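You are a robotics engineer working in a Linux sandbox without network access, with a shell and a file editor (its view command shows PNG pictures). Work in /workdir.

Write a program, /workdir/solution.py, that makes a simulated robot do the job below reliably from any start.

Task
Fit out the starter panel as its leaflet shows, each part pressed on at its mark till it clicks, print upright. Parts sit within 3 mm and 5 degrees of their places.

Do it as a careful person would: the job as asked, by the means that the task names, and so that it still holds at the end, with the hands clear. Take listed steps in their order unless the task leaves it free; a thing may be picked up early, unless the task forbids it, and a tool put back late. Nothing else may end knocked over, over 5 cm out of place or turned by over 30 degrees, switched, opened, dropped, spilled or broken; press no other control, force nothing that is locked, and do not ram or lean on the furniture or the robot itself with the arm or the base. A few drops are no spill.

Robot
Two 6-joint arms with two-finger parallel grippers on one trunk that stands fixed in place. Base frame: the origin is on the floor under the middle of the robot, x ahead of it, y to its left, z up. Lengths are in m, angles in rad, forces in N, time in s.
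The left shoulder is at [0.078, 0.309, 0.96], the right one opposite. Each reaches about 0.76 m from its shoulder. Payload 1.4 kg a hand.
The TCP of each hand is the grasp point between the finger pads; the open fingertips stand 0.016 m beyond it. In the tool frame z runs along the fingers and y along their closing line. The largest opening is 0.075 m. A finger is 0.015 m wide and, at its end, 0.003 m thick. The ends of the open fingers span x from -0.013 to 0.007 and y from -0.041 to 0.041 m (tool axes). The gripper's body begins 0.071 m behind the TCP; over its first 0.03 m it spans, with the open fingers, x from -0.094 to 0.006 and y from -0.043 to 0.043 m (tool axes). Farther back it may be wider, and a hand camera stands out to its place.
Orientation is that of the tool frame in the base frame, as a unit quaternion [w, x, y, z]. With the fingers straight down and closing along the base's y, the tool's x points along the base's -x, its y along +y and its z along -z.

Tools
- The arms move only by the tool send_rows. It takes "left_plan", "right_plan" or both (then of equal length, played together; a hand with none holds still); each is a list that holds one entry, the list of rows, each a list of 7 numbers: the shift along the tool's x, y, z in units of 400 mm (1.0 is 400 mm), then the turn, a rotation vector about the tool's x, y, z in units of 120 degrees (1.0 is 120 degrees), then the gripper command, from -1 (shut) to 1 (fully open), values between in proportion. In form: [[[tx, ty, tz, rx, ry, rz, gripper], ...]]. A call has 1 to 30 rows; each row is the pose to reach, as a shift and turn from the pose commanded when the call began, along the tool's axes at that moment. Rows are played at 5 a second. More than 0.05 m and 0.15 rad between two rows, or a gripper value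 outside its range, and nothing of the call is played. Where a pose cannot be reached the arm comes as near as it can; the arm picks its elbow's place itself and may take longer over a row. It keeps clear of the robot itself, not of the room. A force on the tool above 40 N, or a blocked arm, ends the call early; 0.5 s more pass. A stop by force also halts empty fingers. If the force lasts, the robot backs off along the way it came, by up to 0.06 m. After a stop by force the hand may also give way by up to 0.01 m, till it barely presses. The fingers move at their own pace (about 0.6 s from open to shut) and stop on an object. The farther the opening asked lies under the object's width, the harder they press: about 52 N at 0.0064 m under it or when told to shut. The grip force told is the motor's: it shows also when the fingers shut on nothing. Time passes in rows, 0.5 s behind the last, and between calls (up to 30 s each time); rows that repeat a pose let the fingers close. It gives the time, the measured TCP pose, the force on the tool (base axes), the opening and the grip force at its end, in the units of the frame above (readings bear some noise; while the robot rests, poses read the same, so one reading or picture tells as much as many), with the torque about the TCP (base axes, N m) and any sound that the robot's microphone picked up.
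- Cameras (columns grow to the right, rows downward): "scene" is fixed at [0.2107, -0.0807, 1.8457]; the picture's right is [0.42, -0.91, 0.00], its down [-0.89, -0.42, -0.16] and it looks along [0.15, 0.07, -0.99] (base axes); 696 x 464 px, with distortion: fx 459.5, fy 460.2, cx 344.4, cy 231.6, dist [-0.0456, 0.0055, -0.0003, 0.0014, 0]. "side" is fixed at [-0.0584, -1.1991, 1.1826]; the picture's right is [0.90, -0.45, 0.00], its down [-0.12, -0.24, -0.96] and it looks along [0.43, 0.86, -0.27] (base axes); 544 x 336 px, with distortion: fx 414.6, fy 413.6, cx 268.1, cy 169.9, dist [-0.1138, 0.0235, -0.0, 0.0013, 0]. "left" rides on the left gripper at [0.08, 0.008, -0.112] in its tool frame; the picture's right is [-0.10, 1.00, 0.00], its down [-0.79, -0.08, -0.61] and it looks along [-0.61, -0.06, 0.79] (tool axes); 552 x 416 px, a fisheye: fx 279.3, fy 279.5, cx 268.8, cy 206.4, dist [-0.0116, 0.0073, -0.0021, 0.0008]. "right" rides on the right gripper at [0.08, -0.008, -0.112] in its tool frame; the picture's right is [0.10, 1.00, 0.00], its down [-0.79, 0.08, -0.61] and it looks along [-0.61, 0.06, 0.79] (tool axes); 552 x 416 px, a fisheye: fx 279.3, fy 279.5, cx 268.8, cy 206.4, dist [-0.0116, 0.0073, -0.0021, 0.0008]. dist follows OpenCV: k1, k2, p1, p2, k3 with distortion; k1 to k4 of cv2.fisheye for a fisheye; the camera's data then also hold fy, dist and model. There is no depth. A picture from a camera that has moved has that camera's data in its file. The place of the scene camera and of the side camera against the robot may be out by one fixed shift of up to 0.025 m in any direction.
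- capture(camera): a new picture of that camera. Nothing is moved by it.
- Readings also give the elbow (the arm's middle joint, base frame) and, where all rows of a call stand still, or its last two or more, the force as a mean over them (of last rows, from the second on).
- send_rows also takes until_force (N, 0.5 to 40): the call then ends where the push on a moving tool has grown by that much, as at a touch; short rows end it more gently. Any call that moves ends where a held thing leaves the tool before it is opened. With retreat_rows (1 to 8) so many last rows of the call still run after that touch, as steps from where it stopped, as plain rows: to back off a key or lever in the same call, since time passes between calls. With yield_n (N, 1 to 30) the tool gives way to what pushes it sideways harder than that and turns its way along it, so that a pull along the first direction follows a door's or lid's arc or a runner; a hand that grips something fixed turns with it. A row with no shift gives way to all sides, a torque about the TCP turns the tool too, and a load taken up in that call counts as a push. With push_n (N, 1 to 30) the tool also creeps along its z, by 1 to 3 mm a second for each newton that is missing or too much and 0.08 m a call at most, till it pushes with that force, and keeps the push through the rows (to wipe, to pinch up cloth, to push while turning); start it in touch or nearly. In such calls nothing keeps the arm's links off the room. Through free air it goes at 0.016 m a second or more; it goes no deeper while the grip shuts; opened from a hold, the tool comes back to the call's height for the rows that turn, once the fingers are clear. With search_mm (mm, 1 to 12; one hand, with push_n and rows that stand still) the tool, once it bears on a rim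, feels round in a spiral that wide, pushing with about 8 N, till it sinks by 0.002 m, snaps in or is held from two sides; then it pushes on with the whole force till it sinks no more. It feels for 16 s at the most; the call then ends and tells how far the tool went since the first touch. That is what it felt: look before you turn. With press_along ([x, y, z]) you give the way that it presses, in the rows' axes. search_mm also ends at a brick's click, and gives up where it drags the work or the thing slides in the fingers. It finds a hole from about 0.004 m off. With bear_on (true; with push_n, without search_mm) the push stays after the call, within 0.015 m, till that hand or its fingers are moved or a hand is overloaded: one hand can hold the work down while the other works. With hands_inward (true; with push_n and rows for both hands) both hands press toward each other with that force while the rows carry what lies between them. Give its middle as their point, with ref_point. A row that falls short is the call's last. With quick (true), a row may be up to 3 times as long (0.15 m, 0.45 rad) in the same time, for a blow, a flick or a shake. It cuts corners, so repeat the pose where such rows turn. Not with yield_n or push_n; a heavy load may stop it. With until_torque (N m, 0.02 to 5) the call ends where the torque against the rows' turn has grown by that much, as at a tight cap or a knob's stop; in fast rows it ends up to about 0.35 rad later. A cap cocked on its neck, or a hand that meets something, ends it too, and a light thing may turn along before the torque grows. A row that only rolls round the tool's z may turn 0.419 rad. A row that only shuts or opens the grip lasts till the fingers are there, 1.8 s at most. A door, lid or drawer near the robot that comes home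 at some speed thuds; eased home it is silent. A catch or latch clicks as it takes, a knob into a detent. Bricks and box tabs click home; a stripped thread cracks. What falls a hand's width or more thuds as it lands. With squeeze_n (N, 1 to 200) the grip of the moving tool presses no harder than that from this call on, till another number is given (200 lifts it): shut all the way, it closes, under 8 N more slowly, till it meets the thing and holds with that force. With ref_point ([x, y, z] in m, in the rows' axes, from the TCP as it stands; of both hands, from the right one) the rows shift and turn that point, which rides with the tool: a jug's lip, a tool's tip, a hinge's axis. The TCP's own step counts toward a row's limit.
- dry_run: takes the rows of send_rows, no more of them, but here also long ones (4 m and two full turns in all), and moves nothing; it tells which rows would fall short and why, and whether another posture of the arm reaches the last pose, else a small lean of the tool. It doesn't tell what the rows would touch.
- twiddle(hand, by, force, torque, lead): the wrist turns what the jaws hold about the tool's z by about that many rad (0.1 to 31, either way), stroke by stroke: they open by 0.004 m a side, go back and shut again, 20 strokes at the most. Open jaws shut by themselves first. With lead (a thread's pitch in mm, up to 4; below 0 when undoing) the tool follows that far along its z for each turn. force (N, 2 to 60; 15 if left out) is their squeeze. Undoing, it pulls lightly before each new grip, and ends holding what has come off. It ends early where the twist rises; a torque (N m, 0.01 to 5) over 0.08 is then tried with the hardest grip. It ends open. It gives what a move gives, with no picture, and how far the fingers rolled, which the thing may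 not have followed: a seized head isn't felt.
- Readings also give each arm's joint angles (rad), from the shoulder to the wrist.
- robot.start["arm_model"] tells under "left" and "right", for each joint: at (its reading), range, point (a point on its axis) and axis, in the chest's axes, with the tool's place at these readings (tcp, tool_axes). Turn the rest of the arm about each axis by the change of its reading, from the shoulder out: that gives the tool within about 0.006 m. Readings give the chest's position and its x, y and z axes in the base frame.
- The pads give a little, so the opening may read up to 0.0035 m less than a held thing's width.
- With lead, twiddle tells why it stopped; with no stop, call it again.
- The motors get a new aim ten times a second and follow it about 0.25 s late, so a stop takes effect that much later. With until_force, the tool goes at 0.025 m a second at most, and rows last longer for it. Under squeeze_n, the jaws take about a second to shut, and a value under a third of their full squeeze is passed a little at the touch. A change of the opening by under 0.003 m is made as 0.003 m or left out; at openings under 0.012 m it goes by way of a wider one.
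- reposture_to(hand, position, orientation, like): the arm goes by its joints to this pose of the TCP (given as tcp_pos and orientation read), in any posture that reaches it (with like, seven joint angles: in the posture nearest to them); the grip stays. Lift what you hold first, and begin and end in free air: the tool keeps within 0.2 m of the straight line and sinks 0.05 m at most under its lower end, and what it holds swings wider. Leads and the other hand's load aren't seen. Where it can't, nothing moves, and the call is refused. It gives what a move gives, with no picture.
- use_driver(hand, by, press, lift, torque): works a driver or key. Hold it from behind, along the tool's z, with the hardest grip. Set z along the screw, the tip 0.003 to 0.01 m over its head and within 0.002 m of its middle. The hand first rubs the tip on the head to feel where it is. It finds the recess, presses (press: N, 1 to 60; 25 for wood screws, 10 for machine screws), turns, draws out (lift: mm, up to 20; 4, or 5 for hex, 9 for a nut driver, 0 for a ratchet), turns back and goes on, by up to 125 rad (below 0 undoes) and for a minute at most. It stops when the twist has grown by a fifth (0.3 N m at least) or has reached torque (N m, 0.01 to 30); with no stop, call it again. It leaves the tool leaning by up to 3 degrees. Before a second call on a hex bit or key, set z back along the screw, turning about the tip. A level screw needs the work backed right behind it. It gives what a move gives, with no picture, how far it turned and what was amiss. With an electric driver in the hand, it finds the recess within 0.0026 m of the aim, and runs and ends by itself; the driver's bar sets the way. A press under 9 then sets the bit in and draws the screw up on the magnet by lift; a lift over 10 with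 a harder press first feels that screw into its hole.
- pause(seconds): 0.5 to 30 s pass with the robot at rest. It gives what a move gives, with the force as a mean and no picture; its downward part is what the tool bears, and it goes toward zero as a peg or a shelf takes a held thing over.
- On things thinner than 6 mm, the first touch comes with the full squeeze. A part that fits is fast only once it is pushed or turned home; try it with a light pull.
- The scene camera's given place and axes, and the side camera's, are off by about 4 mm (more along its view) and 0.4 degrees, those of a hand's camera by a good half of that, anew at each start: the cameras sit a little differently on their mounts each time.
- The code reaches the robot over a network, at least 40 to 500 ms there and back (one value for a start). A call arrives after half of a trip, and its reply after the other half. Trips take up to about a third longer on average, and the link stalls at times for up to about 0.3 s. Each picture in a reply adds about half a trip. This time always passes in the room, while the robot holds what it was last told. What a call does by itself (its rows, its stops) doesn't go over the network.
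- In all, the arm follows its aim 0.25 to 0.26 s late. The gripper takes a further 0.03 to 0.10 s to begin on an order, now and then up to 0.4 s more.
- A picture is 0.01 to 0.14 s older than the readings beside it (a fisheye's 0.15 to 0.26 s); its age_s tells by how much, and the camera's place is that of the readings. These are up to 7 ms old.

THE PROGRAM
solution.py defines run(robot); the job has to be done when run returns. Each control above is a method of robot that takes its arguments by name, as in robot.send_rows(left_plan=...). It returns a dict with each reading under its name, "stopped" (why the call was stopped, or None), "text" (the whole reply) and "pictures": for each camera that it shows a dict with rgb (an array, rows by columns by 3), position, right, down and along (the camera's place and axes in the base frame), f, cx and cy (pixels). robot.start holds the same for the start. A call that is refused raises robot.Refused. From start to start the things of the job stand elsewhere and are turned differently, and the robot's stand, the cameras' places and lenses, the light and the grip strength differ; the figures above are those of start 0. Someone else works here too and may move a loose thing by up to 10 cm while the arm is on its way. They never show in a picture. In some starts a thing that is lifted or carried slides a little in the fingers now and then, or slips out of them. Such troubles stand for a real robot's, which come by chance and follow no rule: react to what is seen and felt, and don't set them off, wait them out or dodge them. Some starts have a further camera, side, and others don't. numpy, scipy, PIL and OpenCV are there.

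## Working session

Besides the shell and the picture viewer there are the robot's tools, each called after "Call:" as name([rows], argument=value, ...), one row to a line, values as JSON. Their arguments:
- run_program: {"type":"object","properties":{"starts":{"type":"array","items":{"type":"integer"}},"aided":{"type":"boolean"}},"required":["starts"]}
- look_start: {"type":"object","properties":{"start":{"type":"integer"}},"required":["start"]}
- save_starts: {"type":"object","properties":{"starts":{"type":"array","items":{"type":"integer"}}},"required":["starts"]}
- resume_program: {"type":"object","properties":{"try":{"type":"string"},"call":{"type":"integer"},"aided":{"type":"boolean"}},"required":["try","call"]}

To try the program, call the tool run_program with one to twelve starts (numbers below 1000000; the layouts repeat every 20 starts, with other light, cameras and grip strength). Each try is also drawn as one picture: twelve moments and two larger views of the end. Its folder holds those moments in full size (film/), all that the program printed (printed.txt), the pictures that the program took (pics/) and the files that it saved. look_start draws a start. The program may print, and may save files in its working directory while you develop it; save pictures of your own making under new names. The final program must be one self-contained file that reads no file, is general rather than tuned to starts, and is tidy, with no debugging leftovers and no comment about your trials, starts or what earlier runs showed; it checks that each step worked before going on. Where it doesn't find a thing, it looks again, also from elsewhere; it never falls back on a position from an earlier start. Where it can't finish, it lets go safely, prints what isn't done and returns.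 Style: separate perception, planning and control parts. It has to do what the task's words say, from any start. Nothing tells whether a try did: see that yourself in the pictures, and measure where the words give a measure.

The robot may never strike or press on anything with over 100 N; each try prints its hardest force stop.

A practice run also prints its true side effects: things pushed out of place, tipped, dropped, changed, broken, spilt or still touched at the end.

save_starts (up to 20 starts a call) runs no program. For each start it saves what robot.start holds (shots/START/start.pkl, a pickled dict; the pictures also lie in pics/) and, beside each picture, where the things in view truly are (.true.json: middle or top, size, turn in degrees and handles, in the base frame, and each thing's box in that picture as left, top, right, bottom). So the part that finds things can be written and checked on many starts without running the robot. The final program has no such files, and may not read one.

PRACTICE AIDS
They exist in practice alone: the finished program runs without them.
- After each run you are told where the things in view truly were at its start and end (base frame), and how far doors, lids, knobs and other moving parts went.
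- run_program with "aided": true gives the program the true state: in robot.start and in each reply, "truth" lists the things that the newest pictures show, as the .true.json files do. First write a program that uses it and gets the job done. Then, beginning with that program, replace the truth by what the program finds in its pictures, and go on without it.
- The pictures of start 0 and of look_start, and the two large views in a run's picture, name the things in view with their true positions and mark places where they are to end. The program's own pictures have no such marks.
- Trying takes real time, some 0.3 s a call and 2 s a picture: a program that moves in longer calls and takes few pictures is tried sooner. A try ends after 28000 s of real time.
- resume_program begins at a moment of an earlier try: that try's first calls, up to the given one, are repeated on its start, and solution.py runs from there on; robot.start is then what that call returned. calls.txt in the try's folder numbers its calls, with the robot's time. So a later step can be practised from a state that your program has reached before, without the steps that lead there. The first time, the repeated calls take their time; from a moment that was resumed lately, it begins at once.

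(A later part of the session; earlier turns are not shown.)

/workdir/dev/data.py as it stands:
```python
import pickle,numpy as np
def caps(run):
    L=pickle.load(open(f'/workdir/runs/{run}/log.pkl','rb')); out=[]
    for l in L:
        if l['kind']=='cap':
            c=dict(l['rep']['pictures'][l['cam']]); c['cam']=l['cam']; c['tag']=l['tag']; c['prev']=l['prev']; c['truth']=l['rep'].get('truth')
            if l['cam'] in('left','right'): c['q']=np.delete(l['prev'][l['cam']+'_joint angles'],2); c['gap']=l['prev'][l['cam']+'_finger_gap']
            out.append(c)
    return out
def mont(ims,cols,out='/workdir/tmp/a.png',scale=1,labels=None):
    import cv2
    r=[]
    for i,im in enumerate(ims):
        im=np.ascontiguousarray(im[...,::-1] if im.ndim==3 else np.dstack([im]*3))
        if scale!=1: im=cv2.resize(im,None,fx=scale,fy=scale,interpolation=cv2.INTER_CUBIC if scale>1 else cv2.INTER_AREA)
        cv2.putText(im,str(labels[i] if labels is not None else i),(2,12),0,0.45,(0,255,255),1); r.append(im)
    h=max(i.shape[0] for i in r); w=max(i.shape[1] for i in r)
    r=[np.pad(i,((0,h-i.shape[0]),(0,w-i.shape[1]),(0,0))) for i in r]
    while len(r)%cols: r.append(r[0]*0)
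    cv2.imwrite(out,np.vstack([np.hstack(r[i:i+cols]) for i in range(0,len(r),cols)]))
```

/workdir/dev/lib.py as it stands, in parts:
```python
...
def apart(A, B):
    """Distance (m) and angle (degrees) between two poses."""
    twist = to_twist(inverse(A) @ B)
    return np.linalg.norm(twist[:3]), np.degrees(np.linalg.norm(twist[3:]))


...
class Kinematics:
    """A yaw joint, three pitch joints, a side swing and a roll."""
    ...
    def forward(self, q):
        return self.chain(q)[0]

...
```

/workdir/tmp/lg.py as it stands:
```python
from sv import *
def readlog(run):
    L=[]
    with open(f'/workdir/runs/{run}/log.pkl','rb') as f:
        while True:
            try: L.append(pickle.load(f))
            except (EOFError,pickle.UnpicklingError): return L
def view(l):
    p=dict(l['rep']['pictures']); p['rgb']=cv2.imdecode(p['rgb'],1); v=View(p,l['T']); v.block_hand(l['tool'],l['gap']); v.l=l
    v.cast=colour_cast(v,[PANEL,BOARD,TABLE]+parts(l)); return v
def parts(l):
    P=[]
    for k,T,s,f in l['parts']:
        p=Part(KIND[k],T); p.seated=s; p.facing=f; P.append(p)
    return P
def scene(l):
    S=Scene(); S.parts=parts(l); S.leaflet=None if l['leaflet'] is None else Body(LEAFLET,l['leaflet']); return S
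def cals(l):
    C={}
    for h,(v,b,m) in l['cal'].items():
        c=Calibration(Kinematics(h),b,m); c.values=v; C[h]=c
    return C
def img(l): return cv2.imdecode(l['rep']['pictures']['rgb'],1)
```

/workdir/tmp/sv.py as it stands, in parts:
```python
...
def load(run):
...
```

```bash
cd /workdir && cat > tmp/j7.py <<'E'
from sv import *
np.set_printoptions(precision=1,formatter={'float':lambda x:'%5.1f'%x})
for r in(4,22):
    R=pickle.load(open(f'runs/011_start{r}/r.pkl','rb')); K=Kinematics('right')
    for tag in dict.fromkeys(x[0] for x in R):
        if tag=='pre': continue
        S=[x for x in R if x[0]==tag]; lag=np.array([x[2]-x[4] for x in S])*1000; got=np.array([x[4]-x[3] for x in S])*1000
        e=np.array([K.forward(x[2])[:3,3]-x[5][:3,3] for x in S])*1000
        print(tag,'step mm %.1f'%(1000*apart(K.forward(S[0][1]),K.forward(S[0][2]))[0]),*(('lag',lag.mean(0),'sd',lag.std(0),'cart sd',e.std(0)) if tag[0] else ()),'got',got[:,tag[1] if tag[0]=='j' else 2].round().astype(int))
E
python tmp/j7.py
```

```text
Traceback (most recent call last):
  File "/workdir/tmp/j7.py", line 4, in <module>
    R=pickle.load(open(f'runs/011_start{r}/r.pkl','rb')); K=Kinematics('right')
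                  ~~~~^^^^^^^^^^^^^^^^^^^^^^^^^^^^^^^^^
FileNotFoundError: [Errno 2] No such file or directory: 'runs/011_start4/r.pkl'
```

```bash
cd /workdir && grep -v "^  File\|^    " runs/011_*/out.txt | cut -c1-400; python - <<'E'
import sys; sys.path.append('/workdir/tmp')
from lg import *
np.set_printoptions(precision=3)
for r in(22,4):
  for l in readlog(f'011_start{r}')[-4:]: print(l['n'],l['rep']['right_joint angles'],l['rep']['right_wrist_force'],l['rep']['right_tcp_pos'])
E
```

```text
runs/011_start22/out.txt:[ 0.7  0.8  1.1  1.2  1.6 -0.9]
runs/011_start22/out.txt:   !! 3 {'right hand out of reach, approached as far as the arm can': 'row 17 (row 17: the arm would meet the other arm; short by 0.031 m and 0.105 rad)'} None
runs/011_start22/out.txt:Traceback (most recent call last):
runs/011_start22/out.txt:<run_path>.Setback: the right arm fell short: out of reach
runs/011_start22/out.txt:
runs/011_start22/out.txt:END calls 3 cpu 1
runs/011_start4/out.txt:[ 0.7  0.8  1.1  1.2  1.6 -0.9]
runs/011_start4/out.txt:   !! 25 {'right hand out of reach, approached as far as the arm can': 'row 2 (row 2: the arm would meet the other arm; short by 0.006 m and 0.017 rad)'} None
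runs/011_start4/out.txt:Traceback (most recent call last):
runs/011_start4/out.txt:<run_path>.Setback: the right arm fell short: out of reach
runs/011_start4/out.txt:
runs/011_start4/out.txt:END calls 25 cpu 1
0 [0.258, 0.202, 0.0, 1.717, 1.222, 1.567, 0.251] [-0.4, -1.2, -0.8] [0.3289, -0.2166, 0.9511]
1 [0.258, 0.202, 0.0, 1.717, 1.222, 1.567, 0.251] [0.2, -0.2, -0.6] [0.329, -0.2168, 0.9511]
2 [-0.604, 0.042, 0.0, 1.604, 1.299, 1.578, 0.002] [0.0, 0.2, -3.6] [0.2928, -0.4622, 1.021]
3 [0.63, 0.803, 0.0, 1.154, 1.182, 1.562, -0.834] [-8.2, -5.5, -1.6] [0.4265, -0.0713, 0.8666]
22 [0.654, 0.792, 0.0, 1.159, 1.154, 1.536, -0.918] [-9.3, -7.4, -1.2] [0.4267, -0.0554, 0.868]
23 [0.654, 0.792, 0.0, 1.159, 1.154, 1.536, -0.918] [-8.1, -8.4, -1.8] [0.4267, -0.0554, 0.868]
24 [0.654, 0.792, 0.0, 1.159, 1.154, 1.536, -0.918] [-8.0, -7.8, -1.9] [0.4267, -0.0554, 0.868]
25 [0.707, 0.843, 0.0, 1.11, 1.201, 1.581, -0.873] [-8.1, -8.2, -1.5] [0.4145, -0.0439, 0.8602]
```

```bash
cd /workdir && ls && wc -l src/* dev/* && cat dev/mk.sh dev/build.sh && cat dev/y0.py dev/y1.py
```

```text
__pycache__
dev
pics
runs
shots
solution.py
src
start0
tmp
    63 src/a_geometry.py
   132 src/b_shapes.py
   132 src/c_kit.py
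   126 src/d_robot.py
   221 src/e_vision.py
   144 src/f_calibration.py
   252 src/g_finding.py
    89 src/g_scene.py
   176 src/h_planning.py
   207 src/i_regrasp.py
   129 src/k_arm.py
   292 src/l_skills.py
    88 dev/base0.py
     2 dev/build.sh
    20 dev/data.py
    14 dev/e1.py
    36 dev/e2.py
    58 dev/e3.py
  1963 dev/lib.py
  1965 dev/libn.py
     2 dev/mk.sh
    16 dev/mont.py
     4 dev/show.py
    20 dev/x0.py
    95 dev/x1.py
    23 dev/x2.py
    42 dev/x3.py
    51 dev/x4.py
    37 dev/y0.py
    17 dev/y1.py
  6416 total
#!/bin/bash
cd /workdir; bash dev/build.sh; (echo "import os; os.environ['OPENBLAS_NUM_THREADS']='1'"; cat dev/lib.py; for f in "$@"; do cat dev/$f.py; done) > solution.py; python -m py_compile solution.py
#!/bin/bash
cd /workdir; cat src/[a-z]_*.py > dev/lib.py; (cat dev/lib.py; echo; echo "def note(*a,**k): pass") > dev/libn.py

# ---- dev
import pickle,time,sys
np.set_printoptions(suppress=True,linewidth=200,precision=1)
cv2.setNumThreads(1)
OUT=open('out.txt','w'); LOGF=open('log.pkl','wb'); CUR={}; N=[0]; CELL=[None]
def flush():
    if CUR: pickle.dump(dict(CUR),LOGF); LOGF.flush(); CUR.clear()
def note(*a,end='\n',look=None,move=None,**k):
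    if a: print(*a,file=OUT,flush=True,end=end)
    CUR.update(k)
    if look:
        c,v=look; a=c.arm; CELL[0]=c
        CUR.update(T=v.T,tool=a.tool,q=a.q,drift=a.drift,gap=a.gap,match=v.match,parts=[(p.kind.name,p.T,p.seated,p.facing) for p in c.scene.parts],load=c.scene.parts.index(c.load) if c.load else None,leaflet=c.scene.leaflet and c.scene.leaflet.T,
                   cal={h:(x.values,x.base,x.mount) for h,x in c.calibrations.items()})
        if c.scene.parts or v.match<.45: note('    #%d m%.2f e%.1f'%(N[0],v.match,1000*np.linalg.norm(apply(v.T,[0,0,.15])-apply(CUR['before'],[0,0,.15]))),end='')
    if move:
        s,m=move; note('STEP',s,m.part.kind.name,m.hold.hand,'press' if m.pressing else 'down','cost %.1f'%m.cost,'at',m.part.middle*1000,'up',m.part.T[2,:3],'z',(m.part.T@m.hold.reach)[:3,2],'pad',apply(m.hold.grasp,PAD)*1000,'y',m.hold.grasp[:3,1],'#',N[0],'cpu %.0f'%time.process_time())
class Rec:
    def __init__(s,r): s.r=r; s.start=r.start; s.Refused=r.Refused
    def __getattr__(s,n):
        def f(**k):
            flush(); N[0]+=1; rep=getattr(s.r,n)(**k); r=dict(rep); r.pop('text',0)
            if n=='capture':
                p=dict(r['pictures'][k['camera']]); p['rgb']=cv2.imencode('.jpg',np.asarray(p['rgb']),[1,97,cv2.IMWRITE_JPEG_SAMPLING_FACTOR,0x111111])[1]; r['pictures']=p
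            CUR.update(n=N[0],kind=n,rep=r,cam=k.get('camera'),held=CELL[0] and CELL[0].load and CELL[0].load.kind.name)
            odd={x:rep[x] for x in rep if x not in s.start and x!='truth' and 'mean' not in x and 'allow' not in x and 'stop' not in x}
            if n!='capture' and (odd or rep.get('stopped')): note('   !!',N[0],odd,rep.get('stopped'))
            return rep
        return f
_run=run
def run(robot):
    CUR.update(n=0,kind='start',rep={k:v for k,v in robot.start.items() if k!='pictures'})
    try: _run(Rec(robot))
    except Exception:
        import traceback; note(traceback.format_exc())
    finally: flush(); note('END calls',N[0],'cpu %.0f'%time.process_time())
def _run(robot):
    a=Arm(robot,'right'); K=a.kinematics; R=[]
    q0=K.backward(pose(about(Z,90)@about(X,180),[.42,-.05,.86])); 
    if joint_slack(q0)<.1: q0=K.backward(pose(about(Z,-90)@about(X,180),[.42,-.05,.86]))
    note(q0); a.follow([PARKED]); a.follow([q0]); d=np.array([1,1,-1,1,1,1.])
    def rec(tag,aims,pace=1):
        q=a.q; p=a.aim; a.send(aims,pace); R.append((tag,p,a.aim,q,a.q,a.told))
    s=1
    for size,rows in((.5,1),(1,1),(2,1),(4,1),(8,1),(2,3),(16,1)):
        rec('pre',[q0-s*d*.08,q0-s*d*.03,q0-s*d*.03],.5)
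        for i in range(16 if size<16 else 8): rec((size,rows),[a.aim+s*d*size*.001]*rows)
        for i in range(4): rec((0,size),[a.aim])
        s=-s
    for j in(3,4,0):
        rec('pre',[q0-.08*np.eye(6)[j],q0,q0],.5); rec('pre',[np.where(np.arange(6)==j,a.aim,a.q)])
        for i in range(14): rec(('j',j),[a.aim+.003*np.eye(6)[j]])
    pickle.dump(R,open('r.pkl','wb'))
```

```bash
cd /workdir && cat src/a_geometry.py src/b_shapes.py src/c_kit.py
```

```text
import collections
import functools
import itertools

import cv2
import numpy as np
from scipy.spatial.transform import Rotation

MM = 0.001
HANDS = ("left", "right")
X, Y, Z = np.eye(3)


# =============================================================================
# Geometry.  Poses are 4 x 4 matrices; a twist is (shift, rotation vector).
# =============================================================================

def turn(vector):
    return cv2.Rodrigues(np.asarray(vector, float))[0]


def about(axis, degrees):
    return turn(np.asarray(axis) * np.radians(degrees))


def rotvec(R):
    return Rotation.from_matrix(R).as_rotvec()


def pose(R=np.eye(3), p=(0, 0, 0)):
    T = np.eye(4)
    T[:3, :3], T[:3, 3] = R, p
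    return T


def shift(p):
    return pose(p=p)


def inverse(T):
    return pose(T[:3, :3].T, -T[:3, :3].T @ T[:3, 3])


def apply(T, points):
    return np.asarray(points) @ T[:3, :3].T + T[:3, 3]


def from_twist(twist):
    return pose(turn(twist[3:]), twist[:3])


def to_twist(T):
    return np.r_[T[:3, 3], rotvec(T[:3, :3])]


def apart(A, B):
    """Distance (m) and angle (degrees) between two poses."""
    twist = to_twist(inverse(A) @ B)
    return np.linalg.norm(twist[:3]), np.degrees(np.linalg.norm(twist[3:]))


def unit(v):
    return v / (np.linalg.norm(v, axis=-1, keepdims=True) + 1e-12)


# =============================================================================
# Models.  Things are unions of coloured boxes, given in millimetres.
# =============================================================================

PAINTS = {
    "wood": (162, 119, 72), "table": (122, 116, 97), "steel": (185, 172, 153), "duct": (135, 127, 113),
    "white": (200, 182, 152), "light": (180, 164, 139), "grey": (150, 138, 120), "slate": (85, 77, 65),
    "black": (58, 52, 44), "ink": (40, 36, 31), "navy": (55, 80, 105), "blue": (58, 78, 120),
    "green": (72, 126, 65), "orange": (184, 92, 25), "red": (150, 55, 40), "yellow": (195, 165, 59),
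    "slot": (12, 11, 10), "paper": (215, 196, 168), "unknown": (110, 105, 100),
}
PAINT = {name: index for index, name in enumerate(PAINTS)}
PAINT_RGB = np.array(list(PAINTS.values()), float)
CORNER_SIGNS = np.array(list(itertools.product((0, 1), repeat=3)))


def box(paint, x, y, z):
    """A box from three spans; a single number is a width centred on zero."""
    spans = [(-s / 2, s / 2) if np.isscalar(s) else sorted(s) for s in (x, y, z)]
    return PAINT[paint], np.array(spans, float).T * MM


def around(middle, width):
    return middle - width / 2, middle + width / 2


class Shape:
    """Solid boxes, flush patches of other paint on them, and thin printed lines."""

    def __init__(self, solids, patches=(), lines=(), spacing=3 * MM):
        boxes = list(solids) + list(patches)
        self.solids = len(solids)
        self.paint = np.array([b[0] for b in boxes])
        proud = 2e-7 * np.arange(len(boxes))[:, None]
        self.lo = np.array([b[1][0] for b in boxes]) - proud
        self.hi = np.array([b[1][1] for b in boxes]) + proud
        self.low, self.high = self.lo.min(0), self.hi.max(0)
        self.middle, self.size = (self.low + self.high) / 2, self.high - self.low
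        self.radius = np.linalg.norm(self.size) / 2
        self.corners = np.vstack([np.where(CORNER_SIGNS, hi, lo)
                                  for lo, hi in zip(self.lo[:self.solids], self.hi[:self.solids])])
        self._sample_edges(lines, spacing)

    def paint_at(self, points):
        """The paint at each point, -1 in the air."""
        found = np.full(len(points), -1)
        for paint, lo, hi in zip(self.paint, self.lo, self.hi):
            found[((points > lo) & (points < hi)).all(1)] = paint
        return found

    def _sample_edges(self, lines, spacing):
        points, axes = [], []
        for (lo, hi), axis in itertools.product(zip(self.lo, self.hi), range(3)):
            count = int(round((hi[axis] - lo[axis]) / spacing))
            for signs in CORNER_SIGNS[CORNER_SIGNS[:, axis] == 0]:
                along = np.tile(np.where(signs, hi, lo), (count, 1))
                along[:, axis] += (np.arange(count) + 0.5) / max(count, 1) * (hi[axis] - lo[axis])
                points.append(along)
                axes += [axis] * count
        points, axes = np.vstack(points), np.array(axes)
        u, v = (0.1 * MM * np.eye(3)[(axes + k) % 3] for k in (1, 2))
        a, b, c, d = (self.paint_at(points + offset) for offset in (u + v, u - v, -u - v, v - u))
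        exposed = np.min([a, b, c, d], 0) < 0
        seam = ((a == b) & (c == d)) | ((a == d) & (b == c))
        keep = np.flatnonzero(exposed & ~seam & (np.max([a, b, c, d], 0) != PAINT["unknown"]))
        keep = keep[np.sort(np.unique((points[keep] / (0.3 * MM)).round(), axis=0, return_index=True)[1])]
        points, tangents = [points[keep]], [np.eye(3)[axes[keep]]]
        for start, end in np.reshape(lines, (-1, 2, 3)) * MM:
            count = int(round(np.linalg.norm(end - start) / spacing))
            points.append(start + (np.arange(count)[:, None] + 0.5) / count * (end - start))
            tangents.append(np.tile(unit(end - start), (count, 1)))
        self.edge_points, self.edge_tangents = np.vstack(points), np.vstack(tangents)
        self.edge_printed = np.arange(len(self.edge_points)) >= len(keep)

    def cast(self, origin, rays, solids_only=False):
        """First hit of each ray: its distance in ray lengths (inf for none) and the box."""
        count = self.solids if solids_only else len(self.lo)
        origin = np.broadcast_to(origin, rays.shape).astype(np.float32)
        slope = (1 / np.where(rays == 0, 1e-12, rays)).astype(np.float32)
        lo, hi = self.lo[:count].astype(np.float32), self.hi[:count].astype(np.float32)
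        enter, leave = np.float32(0), np.float32(np.inf)
        for k in range(3):
            a = (lo[:, k, None] - origin[:, k]) * slope[:, k]
            b = (hi[:, k, None] - origin[:, k]) * slope[:, k]
            enter, leave = np.maximum(enter, np.minimum(a, b)), np.minimum(leave, np.maximum(a, b))
        enter[enter >= leave] = np.inf
        return enter.min(0), enter.argmin(0)

    def distance(self, points):
        """Signed distance of points (any leading dimensions) from the solid."""
        nearest = np.inf
        x, y, z = np.moveaxis(points, -1, 0)
        for lo, hi in zip(self.lo[:self.solids], self.hi[:self.solids]):
            a, b, c = (np.abs(v - (p + q) / 2) - (q - p) / 2 for v, p, q in zip((x, y, z), lo, hi))
            outside = np.sqrt(np.maximum(a, 0) ** 2 + np.maximum(b, 0) ** 2 + np.maximum(c, 0) ** 2)
            nearest = np.minimum(nearest, outside + np.minimum(np.maximum(np.maximum(a, b), c), 0))
        return nearest


class Body:
    """A shape at a pose in the world."""

    def __init__(self, shape, T):
        self.shape, self.T = shape, T

    @property
    def middle(self):
        return apply(self.T, self.shape.middle)

    @property
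    def corners(self):
        return apply(self.T, self.shape.corners)

    def distance(self, points):
        return self.shape.distance(apply(inverse(self.T), points))


def cast(bodies, origin, rays, solids_only=False):
    """First hit of unit rays from one origin: distance, paint and index of the body (-1 for none)."""
    depth = np.full(len(rays), np.inf)
    paint, owner = np.full((2, len(rays)), -1)
    for index, body in enumerate(bodies):
        to_middle = body.middle - origin
        near = np.flatnonzero(to_middle @ to_middle - (rays @ to_middle) ** 2 < body.shape.radius ** 2)
        if len(near):
            hit, which = body.shape.cast(apply(inverse(body.T), origin), rays[near] @ body.T[:3, :3], solids_only)
            first = hit < depth[near]
            near = near[first]
            depth[near], paint[near], owner[near] = hit[first], body.shape.paint[which[first]], index
    return depth, paint, owner


# =============================================================================
# The kit.  The world frame is the panel's: the origin in the middle of the plate's
# face, x to the right along the rails, y towards the leaflet, z up.  A part's frame
# is the same when it sits upright, with the origin under its middle.
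# =============================================================================

RAIL_Y, RAIL_SEAT = 72, 0.4
BOARD_Z, TABLE_Z = -7.8 * MM, -16.8 * MM
SIDES = (-1, 1)


class Kind:
    """A kind of part; a symmetric one has no print and is the same when turned half round about its z."""

    def __init__(self, name, solids, patches=(), words=()):
        self.name, self.shape, self.symmetric = name, Shape(solids, patches), not words
        self.printed = Shape(solids, list(patches) + list(words))


class Part(Body):
    """One part; `facing` sums up the evidence that its pose has the print the right way round."""

    def __init__(self, kind, T):
        super().__init__(kind.shape, T)
        self.kind, self.facing, self.seated = kind, 0.0, False

    @property
    def print_known(self):
        return self.kind.symmetric or self.facing > 2


def rail_body(paint, width, length, height):
    """A housing on two feet that straddle the rail."""
    return [box(paint, width, length, (6.5, height))] + [
        box(paint, width, (side * 18, side * length / 2), (0, 6.5)) for side in SIDES]


def wire_holes(places, length, height, size):
    return [box("ink", around(x, size), (side * length / 2, side * (length / 2 - 1)), around(height, size))
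            for x in places for side in SIDES]


def breaker(name, poles, toggle):
    width = 17.65 * len(poles)
    return Kind(name,
                rail_body("white", width, 80, 46) + [
                    box("white", width, 44.6, (46, 67.2)), box(toggle, width - 5.3, (-14.6, -7.1), (67.2, 73.7))],
                wire_holes(poles, 80, 34.5, 7.5) + [box("black", around(x, 9.5), (-16.5, 1), (66, 67.2)) for x in poles],
                [box("grey", 13, (12.5, 16), (66, 67.2))])


def terminal(paint, label):
    return Kind(paint + " terminal", rail_body(paint, 11.9, 50, 36) + [box(paint, 11.9, 17.8, (36, 42.3))],
                [box(label, 10, 12.6, (41, 42.3))])


WIDE_BREAKER = breaker("wide breaker", (-17.7, 0, 17.7), "red")
NARROW_BREAKER = breaker("narrow breaker", (0,), "black")
TIMER = Kind("timer",
             rail_body("navy", 21.8, 80, 46) + [
                 box("navy", 21.8, 44.6, (46, 67.2)), box("white", 13, around(7.5, 13), (67.2, 70.5))],
             wire_holes((-5, 5), 80, 36, 6), [box("grey", 17, (-14.5, -10), (66, 67.2))])
CONTACTOR = Kind("contactor",
                 rail_body("black", 44.8, 76, 29.9) + [
                     box("light", 44.8, 76, (29.9, 53.9)), box("light", 44.8, 45.9, (53.9, 74)),
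                     box("blue", 24, 17.5, (74, 78.8))],
                 wire_holes((-16.6, -5.5, 5.5, 16.6), 76, 43, 6),
                 [box("slate", around(x, 7), (16, 20.3), (73, 74)) for x in (-15.4, -5.1, 5.1, 15.4)]
                 + [box("slate", x, (-18.8, -14.3), (73, 74)) for x in ((-16, 4), (6, 9), (11.3, 15.8))])
OVERLOAD = Kind("overload relay",
                rail_body("slate", 44.8, 72, 47.7) + [
                    box("light", 44.8, 42, (47.7, 70)), box("blue", around(-11, 12), around(3, 12), (70, 72.8)),
                    box("red", around(6.7, 7), around(7.6, 7), (70, 72.8)),
                    box("blue", around(15.4, 7), around(7.6, 7), (70, 72.8))],
                words=[box("slate", 33, (-14.5, -10.5), (69, 70))])
SOCKET = Kind("relay socket", rail_body("black", 26.9, 58, 19.8) + [box("black", 26.9, 32, (19.8, 29.9))],
              [box("slot", around(side * 6.5, 2.6), 21, (29, 29.9)) for side in SIDES])
CONTACT_BLOCK = Kind("contact block", [box("black", 43.9, 46, (0, 23.8)), box("black", 43.9, 19.8, (23.8, 32.3))],
                     [box("white", 35, 12.7, (31, 32.3))])
RELAY = Kind("orange relay", [box("orange", 20.7, 27, (9.9, 41)), box("black", 20.7, 27, (6.2, 9.9))] + [
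    box("unknown", around(side * 6.2, 1), 20, (0, 6.2)) for side in SIDES])
GREY_TERMINAL, BLUE_TERMINAL = terminal("grey", "white"), terminal("blue", "white")
GREEN_TERMINAL = terminal("green", "yellow")
END_STOP = Kind("end stop", rail_body("black", 9.5, 48, 32.4))
COVER = Kind("duct cover", [box("duct", 190, 29.2, (8.4, 10))] + [
    box("duct", 190, (side * 13.1, side * 14.6), (0, 8.4)) for side in SIDES])


def seat(x, y, z=RAIL_SEAT):
    return shift(np.array([x, y, z]) * MM)


# The leaflet's parts in its order, each with its place on the panel.
STEPS = [
    (WIDE_BREAKER, seat(-57.8, RAIL_Y)),
    (NARROW_BREAKER, seat(-22.0, RAIL_Y)), (NARROW_BREAKER, seat(-3.8, RAIL_Y)),
    (TIMER, seat(16.7, RAIL_Y)), (SOCKET, seat(41.8, RAIL_Y)), (END_STOP, seat(60.7, RAIL_Y)),
    (CONTACTOR, seat(-61.8, -RAIL_Y)), (OVERLOAD, seat(-16.2, -RAIL_Y)),
    (GREY_TERMINAL, seat(12.9, -RAIL_Y)), (GREY_TERMINAL, seat(25.5, -RAIL_Y)), (GREY_TERMINAL, seat(38.1, -RAIL_Y)),
    (BLUE_TERMINAL, seat(50.7, -RAIL_Y)), (GREEN_TERMINAL, seat(63.3, -RAIL_Y)), (END_STOP, seat(74.6, -RAIL_Y)),
    (CONTACT_BLOCK, seat(-61.8, -RAIL_Y, RAIL_SEAT + 74)), (RELAY, seat(41.8, RAIL_Y, RAIL_SEAT + 23.8)),
    (COVER, seat(0, 0, 21.6)),
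]

MARKS = {1: (-84.1, -31.1, -13.0, 5.3, 28.0, 55.6, 65.6), -1: (-84.0, -38.9, 6.7, 19.4, 31.9, 44.5, 57.2, 69.6, 79.7)}


def panel_shape():
    """The plate with its printed marks, two rails with their fixed stops, and the toothed duct."""
    solids = [box("steel", 219, 251.2, (-3, 0)), box("slate", 190, 24.6, (0, 1.5))]
    patches, lines = [], []
    for side in SIDES:
        y, marks = side * RAIL_Y, MARKS[side]
        solids += [box("steel", 200, around(y, 26.4), (0, 0.9)), box("black", (-94.4, -84.8), around(y, 47.5), (1, 33.2)),
                   box("slate", 190, (side * 11, side * 12.3), (0, 6.5)),
                   box("unknown", 190, (side * 11, side * 12.3), (6.5, 30))]
        patches += [box("ink", around(-62.1 + 25 * k, 13.7), around(y, 5), (0.5, 0.9)) for k in range(6)]
        for edge in SIDES:
            solids += [box("steel", 200, (y + edge * 12.4, y + edge * 13.2), (0, 6.3)),
                       box("steel", 200, (y + edge * 12.4, y + edge * 17.3), (6.3, 7.3))]
            lines += [((marks[0], y + edge * 41.7, 0), (marks[-1], y + edge * 41.7, 0))]
            lines += [((x, y + edge * 20, 0), (x, y + edge * 40, 0)) for x in marks]
    return Shape(solids, patches, lines, spacing=5 * MM)


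PANEL = Body(panel_shape(), pose())
BOARD = Body(Shape([box("wood", 740, (-195, 135), (-16.8, -7.8))], spacing=12 * MM), pose())
TABLE = Body(Shape([box("table", 3000, 3000, (-60, -16.8))], spacing=1), pose())
LEAFLET = Shape([box("paper", 420, (0, 2), (0, 297)), box("unknown", 330, (2, 110), (0, 200))], spacing=12 * MM)
HALF_TURN = pose(about(Z, 180))
```

```bash
cd /workdir && cat src/d_robot.py src/k_arm.py
```

```text
# =============================================================================
# The robot's kinematics and hull, in its own base frame.  All take batches.
# =============================================================================

JOINT_LOW = np.array([-2.583, -1.536, 0.5, -1.536, 0.035, -2.059])
JOINT_HIGH = np.array([3.019, 2.059, 2.9, 1.536, 3.107, 2.059])
JOINT_STIFFNESS = np.array([80.0, 80, 80, 10, 10, 10])
PARKED = np.array([-0.6, 0.05, 1.6, 1.3, 1.57, 0.0])
FULL_GAP = 0.075
SHOULDER_BEAM = Shape([box("black", (-80, 160), 900, (830, 885))], spacing=1)


def spin(axis, angles):
    """Rotations about the x (0), y (1) or z (2) axis."""
    R = np.zeros(np.shape(angles) + (3, 3))
    a, b = (axis + 1) % 3, (axis + 2) % 3
    R[..., axis, axis] = 1
    R[..., a, a] = R[..., b, b] = np.cos(angles)
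    R[..., b, a] = np.sin(angles)
    R[..., a, b] = -R[..., b, a]
    return R


class Kinematics:
    """A yaw joint, three pitch joints, a side swing and a roll."""

    OFFSET, UPPER_ARM, FOREARM, FOREARM_BEND, WRIST = 0.02, 0.264, 0.25224, 0.24017, 0.074
    TCP = np.array([0.044, 0, 0.1664])

    def __init__(self, hand):
        self.sign = 1 if hand == "right" else -1
        self.foot = np.array([0.06, -0.3 * self.sign, 0.96])

    def chain(self, q):
        """The tool's pose, and a point on the axis and the axis of each joint."""
        q = np.moveaxis(np.asarray(q, float), -1, 0)
        yaw = spin(2, self.sign * q[0])
        shoulder = self.foot + self.OFFSET * yaw[..., 0]
        elbow = shoulder + self.UPPER_ARM * (yaw @ spin(1, q[1]))[..., 2]
        wrist = elbow + self.FOREARM * (yaw @ spin(1, q[1] + q[2] - self.FOREARM_BEND))[..., 2]
        pitched = yaw @ spin(1, q[1] + q[2] + q[3])
        swing = wrist + self.WRIST * pitched[..., 2]
        R = pitched @ spin(0, self.sign * (q[4] - np.pi / 2)) @ spin(2, self.sign * q[5])
        T = np.zeros(R.shape[:-2] + (4, 4))
        T[..., :3, :3], T[..., :3, 3], T[..., 3, 3] = R, swing + R @ self.TCP, 1
        points = np.stack([self.foot + 0 * shoulder, shoulder, elbow, wrist, swing, swing], -2)
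        axes = np.stack([self.sign * yaw[..., 2]] + [yaw[..., 1]] * 3
                        + [self.sign * pitched[..., 0], self.sign * R[..., 2]], -2)
        return T, points, axes

    def forward(self, q):
        return self.chain(q)[0]

    def backward(self, T):
        """Joint angles for tool poses; they lie outside the joints' ranges where a pose is out of reach."""
        R = T[..., :3, :3]
        x, y, z = np.moveaxis(T[..., :3, 3] - R @ self.TCP - self.foot, -1, 0)
        yaw = np.arctan2(y, x)
        R = spin(2, -yaw) @ R
        pitch = np.arctan2(R[..., 0, 2], R[..., 2, 2]) % (2 * np.pi)
        swing = np.arcsin(np.clip(-R[..., 1, 2], -1, 1))
        roll = np.arctan2(R[..., 1, 0], R[..., 1, 1])
        out, up = np.hypot(x, y) - self.OFFSET - self.WRIST * np.sin(pitch), z - self.WRIST * np.cos(pitch)
        a, b = self.UPPER_ARM, self.FOREARM
        bend = np.arccos(np.clip((out ** 2 + up ** 2 - a ** 2 - b ** 2) / (2 * a * b), -1, 1))
        lean = np.arctan2(out, up) - np.arctan2(b * np.sin(bend), a + b * np.cos(bend))
        elbow = bend + self.FOREARM_BEND
        return np.stack([self.sign * yaw, lean, elbow, pitch - lean - elbow,
                         np.pi / 2 + self.sign * swing, self.sign * roll], -1)

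    def jacobian(self, q, point):
        """Velocity of a point (given in the tool frame) and the tool's spin, for each joint."""
        T, points, axes = self.chain(q)
        lever = (T[..., :3, :3] @ point + T[..., :3, 3])[..., None, :] - points
        return np.swapaxes(np.concatenate([np.cross(axes, lever), axes], -1), -1, -2)

    def weight_torques(self, q):
        """Roughly the torque (N m) that the arm's own weight puts on each joint."""
        T, points, axes = self.chain(q)
        hand = T[..., :3, :3] @ (-0.044, 0, -0.09) + T[..., :3, 3]
        torques = 0
        for place, weight, joints in ((hand, 10, 6), (points[..., 3, :], 13, 3), (points[..., 2, :], 12, 2)):
            torques = torques - weight * np.cross(axes, place[..., None, :] - points)[..., 2] * (np.arange(6) < joints)
        return torques

    def link_spheres(self, q):
        """Centres and radii of spheres round the wrist and the forearm."""
        _, points, axes = self.chain(q)
        elbow, wrist, swing = (points[..., k, :] for k in (2, 3, 4))
        centres = [swing - 0.04 * self.sign * axes[..., 4, :], wrist, 0.75 * wrist + 0.25 * elbow, (wrist + elbow) / 2]
        return np.stack(centres, -2), np.array([0.04, 0.045, 0.045, 0.045])


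def joint_slack(q):
    """How far (rad) the joints are from the nearest end of their ranges."""
    return np.minimum(q - JOINT_LOW, JOINT_HIGH - q).min(-1)


# A finger in sections, from its tip up: tool z, its span in tool x and its thickness (mm).
FINGER_SECTIONS = np.array([(16, -5, 6, 3), (-11, -31, 6, 6.4), (-32, -52, 6, 15.5), (-46, -94, 6, 22), (-64, -94, 6, 24)])


def finger_corners(side, gap):
    """The corners of each stretch of one finger, in the tool frame."""
    rings = np.array([[(x, side * (gap / MM / 2 + y), z) for x in (back, front) for y in (0, thickness)]
                      for z, back, front, thickness in FINGER_SECTIONS]) * MM
    return [np.vstack(pair) for pair in zip(rings, rings[1:])]


def hand_spheres():
    """Spheres that fill the shut hand: centres, radii, and the finger (-1, 1, or 0 for none) each moves with."""
    spheres = [(x, y, -74, 13, 0) for x in (-83, -57, -31, -5) for y in (-33, -11, 11, 33)]
    spheres += [(-44, 0, z, 34, 0) for z in (-110, -138, -166)] + [(84, 0, -117, 22, 0), (35, 0, -112, 10, 0)]
    for z in (14.5, 9, 2, -6, -15, -26, -38, -53):
        back, front, thickness = (np.interp(-z, -FINGER_SECTIONS[:, 0], FINGER_SECTIONS[:, k]) for k in (1, 2, 3))
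        radius = thickness / 2
        count = int(np.ceil((front - back - thickness) / max(7, 1.3 * radius))) + 1
        spheres += [(x, side * radius, z, radius, side)
                    for x in np.linspace(back + 1.4 * radius, front - radius, count) for side in SIDES]
    spheres = np.array(spheres, float)
    return spheres[:, :3] * MM, spheres[:, 3] * MM, spheres[:, 4]


HAND_CENTRES, HAND_RADII, HAND_SIDES = hand_spheres()


# =============================================================================
# Control: one arm, steered by its joints
# =============================================================================

class Setback(Exception):
    """A step went wrong in a way that a fresh look and another attempt may mend."""


class Arm:
    """Sends rows that make the joints follow given angles, and makes up for their friction."""

    FRICTION = np.array([0.006, 0.023, 0.016, 0.012, 0.012, 0.011])
    JOINT_SETS = np.array(list(itertools.product((False, True), repeat=6))[1:])

    def __init__(self, robot, hand):
        self.robot, self.hand = robot, hand
        self.kinematics = Kinematics(hand)
        self.calibration, self.correction = None, pose()
        self.friction, self.droop = self.FRICTION.copy(), np.zeros(6)
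        self.q, self.drift = np.zeros(6), np.zeros(6)
        self.clicks = 0
        self.read(robot.start)
        self.aim, self.opening = None, FULL_GAP

    def read(self, reply):
        q = np.delete(reply[self.hand + "_joint angles"], 2)
        w, *xyz = reply[self.hand + "_orientation"]
        self.told = pose(Rotation.from_quat([*xyz, w]).as_matrix(), reply[self.hand + "_tcp_pos"])
        self.drift = np.clip(self.drift + (q - self.q) / 0.005, -1, 1)
        self.q, self.gap = q, reply[self.hand + "_finger_gap"]
        self.clicks += any(sound in str(reply.get("heard")) for sound in ("snap", "click"))

    @property
    def tool(self):
        """The tool's pose in the world, as corrected by the last picture."""
        return self.correction @ self.calibration.tool(self.q, self.drift)

    def joints(self, tool):
        return self.calibration.joints(inverse(self.correction) @ tool)

    def resume(self):
        """Command the pose that the arm has, so that rows count from a known pose again."""
        self.aim, T = self.q, self.kinematics.forward(self.q)
        x, y, z, w = Rotation.from_matrix(T[:3, :3]).as_quat().tolist()
        try:
            self.read(self.robot.reposture_to(hand=self.hand, position=T[:3, 3].tolist(), orientation=[w, x, y, z],
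                                              like=np.insert(self.q, 2, 0).tolist()))
        except self.robot.Refused:
            note("resume refused")
            pass

    def send(self, aims, pace=1.0):
        """Lead the joints' aims through these angles, at that share of the top speed."""
        if self.aim is None:
            self.resume()
        steps, last = [], self.aim
        for aim in np.clip(aims, JOINT_LOW + 0.003, JOINT_HIGH - 0.003):
            poses = self.kinematics.forward(np.linspace(last, aim, 9))
            moves = np.linalg.inv(poses[:-1]) @ poses[1:]
            size = max(np.linalg.norm(moves[:, :3, 3], axis=1).max() / 0.046,
                       np.linalg.norm(rotvec(moves[:, :3, :3]), axis=1).max() / 0.135)
            steps += list(np.linspace(last, aim, int(8 * size / pace) + 2)[1:])
            last = aim
        for first in range(0, len(steps), 20):
            chunk = steps[first:first + 20]
            moves = inverse(self.kinematics.forward(self.aim)) @ self.kinematics.forward(chunk)
            rows = np.c_[moves[:, :3, 3] / 0.4, rotvec(moves[:, :3, :3]) / np.radians(120),
                         np.full(len(chunk), np.clip(2 * self.opening / FULL_GAP - 1, -1, 1))]
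            reply = self.robot.send_rows(**{self.hand + "_plan": [rows.tolist()]})
            self.read(reply)
            self.aim = chunk[-1]
            if reply["stopped"] or any("out of reach" in key for key in reply):
                self.aim = None
                raise Setback(f"the {self.hand} arm fell short: {reply['stopped'] or 'out of reach'}")

    def lead(self, direction):
        """How far ahead of each joint its aim has to be for it to move that way (0: to rest easy)."""
        return self.droop + direction * self.friction

    def _learn_lead(self, direction, moved):
        """Take in how far the joints stayed behind their aims in a move through free air."""
        surprise = np.clip(self.aim - self.q - self.lead(direction), -0.02, 0.02)
        surprise *= (direction != 0) & (moved | (surprise * direction > 0))
        self.droop = np.clip(self.droop + 0.85 * surprise, -0.06, 0.06)
        self.friction = np.clip(self.friction + 0.15 * surprise * direction, 0.5 * self.FRICTION, 1.8 * self.FRICTION)

    def follow(self, waypoints, pace=1.0):
        """Move through free air along these readings."""
        aims, last = [], self.q
        for q in waypoints:
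            travel = q - last
            lead = self.lead(np.clip(travel / 0.004, -1, 1))
            aims += [last + lead + travel * min(0.03 / (np.abs(travel).max() + 1e-9), 0.3), q + lead]
            last = q
        self.send(aims + aims[-1:] * 2, pace)
        note(follow=(self.hand, last - travel, last, self.aim, self.q))
        self._learn_lead(np.sign(travel) * (np.abs(travel) > 0.015), True)

    def settle(self, q, point, tolerance):
        """Nudge the fewest joints that will do till a point of the tool frame is where these readings have it."""
        jacobian = self.kinematics.jacobian(q, point) * np.array([1, 1, 1, 0.05, 0.05, 0.05])[:, None]
        for _ in range(6):
            error = jacobian @ (self.calibration.true_angles(q) - self.calibration.true_angles(self.q, self.drift))
            note("%.1f" % (np.linalg.norm(error) * 1000), end=" ")
            if np.linalg.norm(error) < tolerance:
                break
            steps = np.linalg.pinv(jacobian * self.JOINT_SETS[:, None]) @ error * self.JOINT_SETS
            misses = ((error - steps @ jacobian.T) ** 2).sum(1) + self.JOINT_SETS @ ((0.0015 * jacobian) ** 2).sum(0)
            step, before = steps[misses.argmin()], self.q
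            self.send([before + step + self.lead(np.sign(step))] * 2)
            note(nudge=(self.hand, before, before + step, self.aim, self.q))
            self._learn_lead(np.sign(step), (self.q - before) * np.sign(step) > 0.0015)

    def steer(self, tool, point=PAD, tolerance=1.2 * MM):
        """Go slowly and exactly to a nearby pose."""
        q = self.joints(tool)
        if np.abs(q - self.q).max() > 0.012:
            self.follow([q], 0.35)
        self.settle(q, point, tolerance)

    def push(self, q, point, force):
        """Aim for these readings, plus a force (world axes) on a point of the tool frame."""
        self.send([pressing_aims(self.calibration, q, point, force) + self.lead(0)] * 2, 0.3)

    def grip(self, opening):
        self.opening = opening
        self.send([self.q + self.lead(0)] * 5)
```

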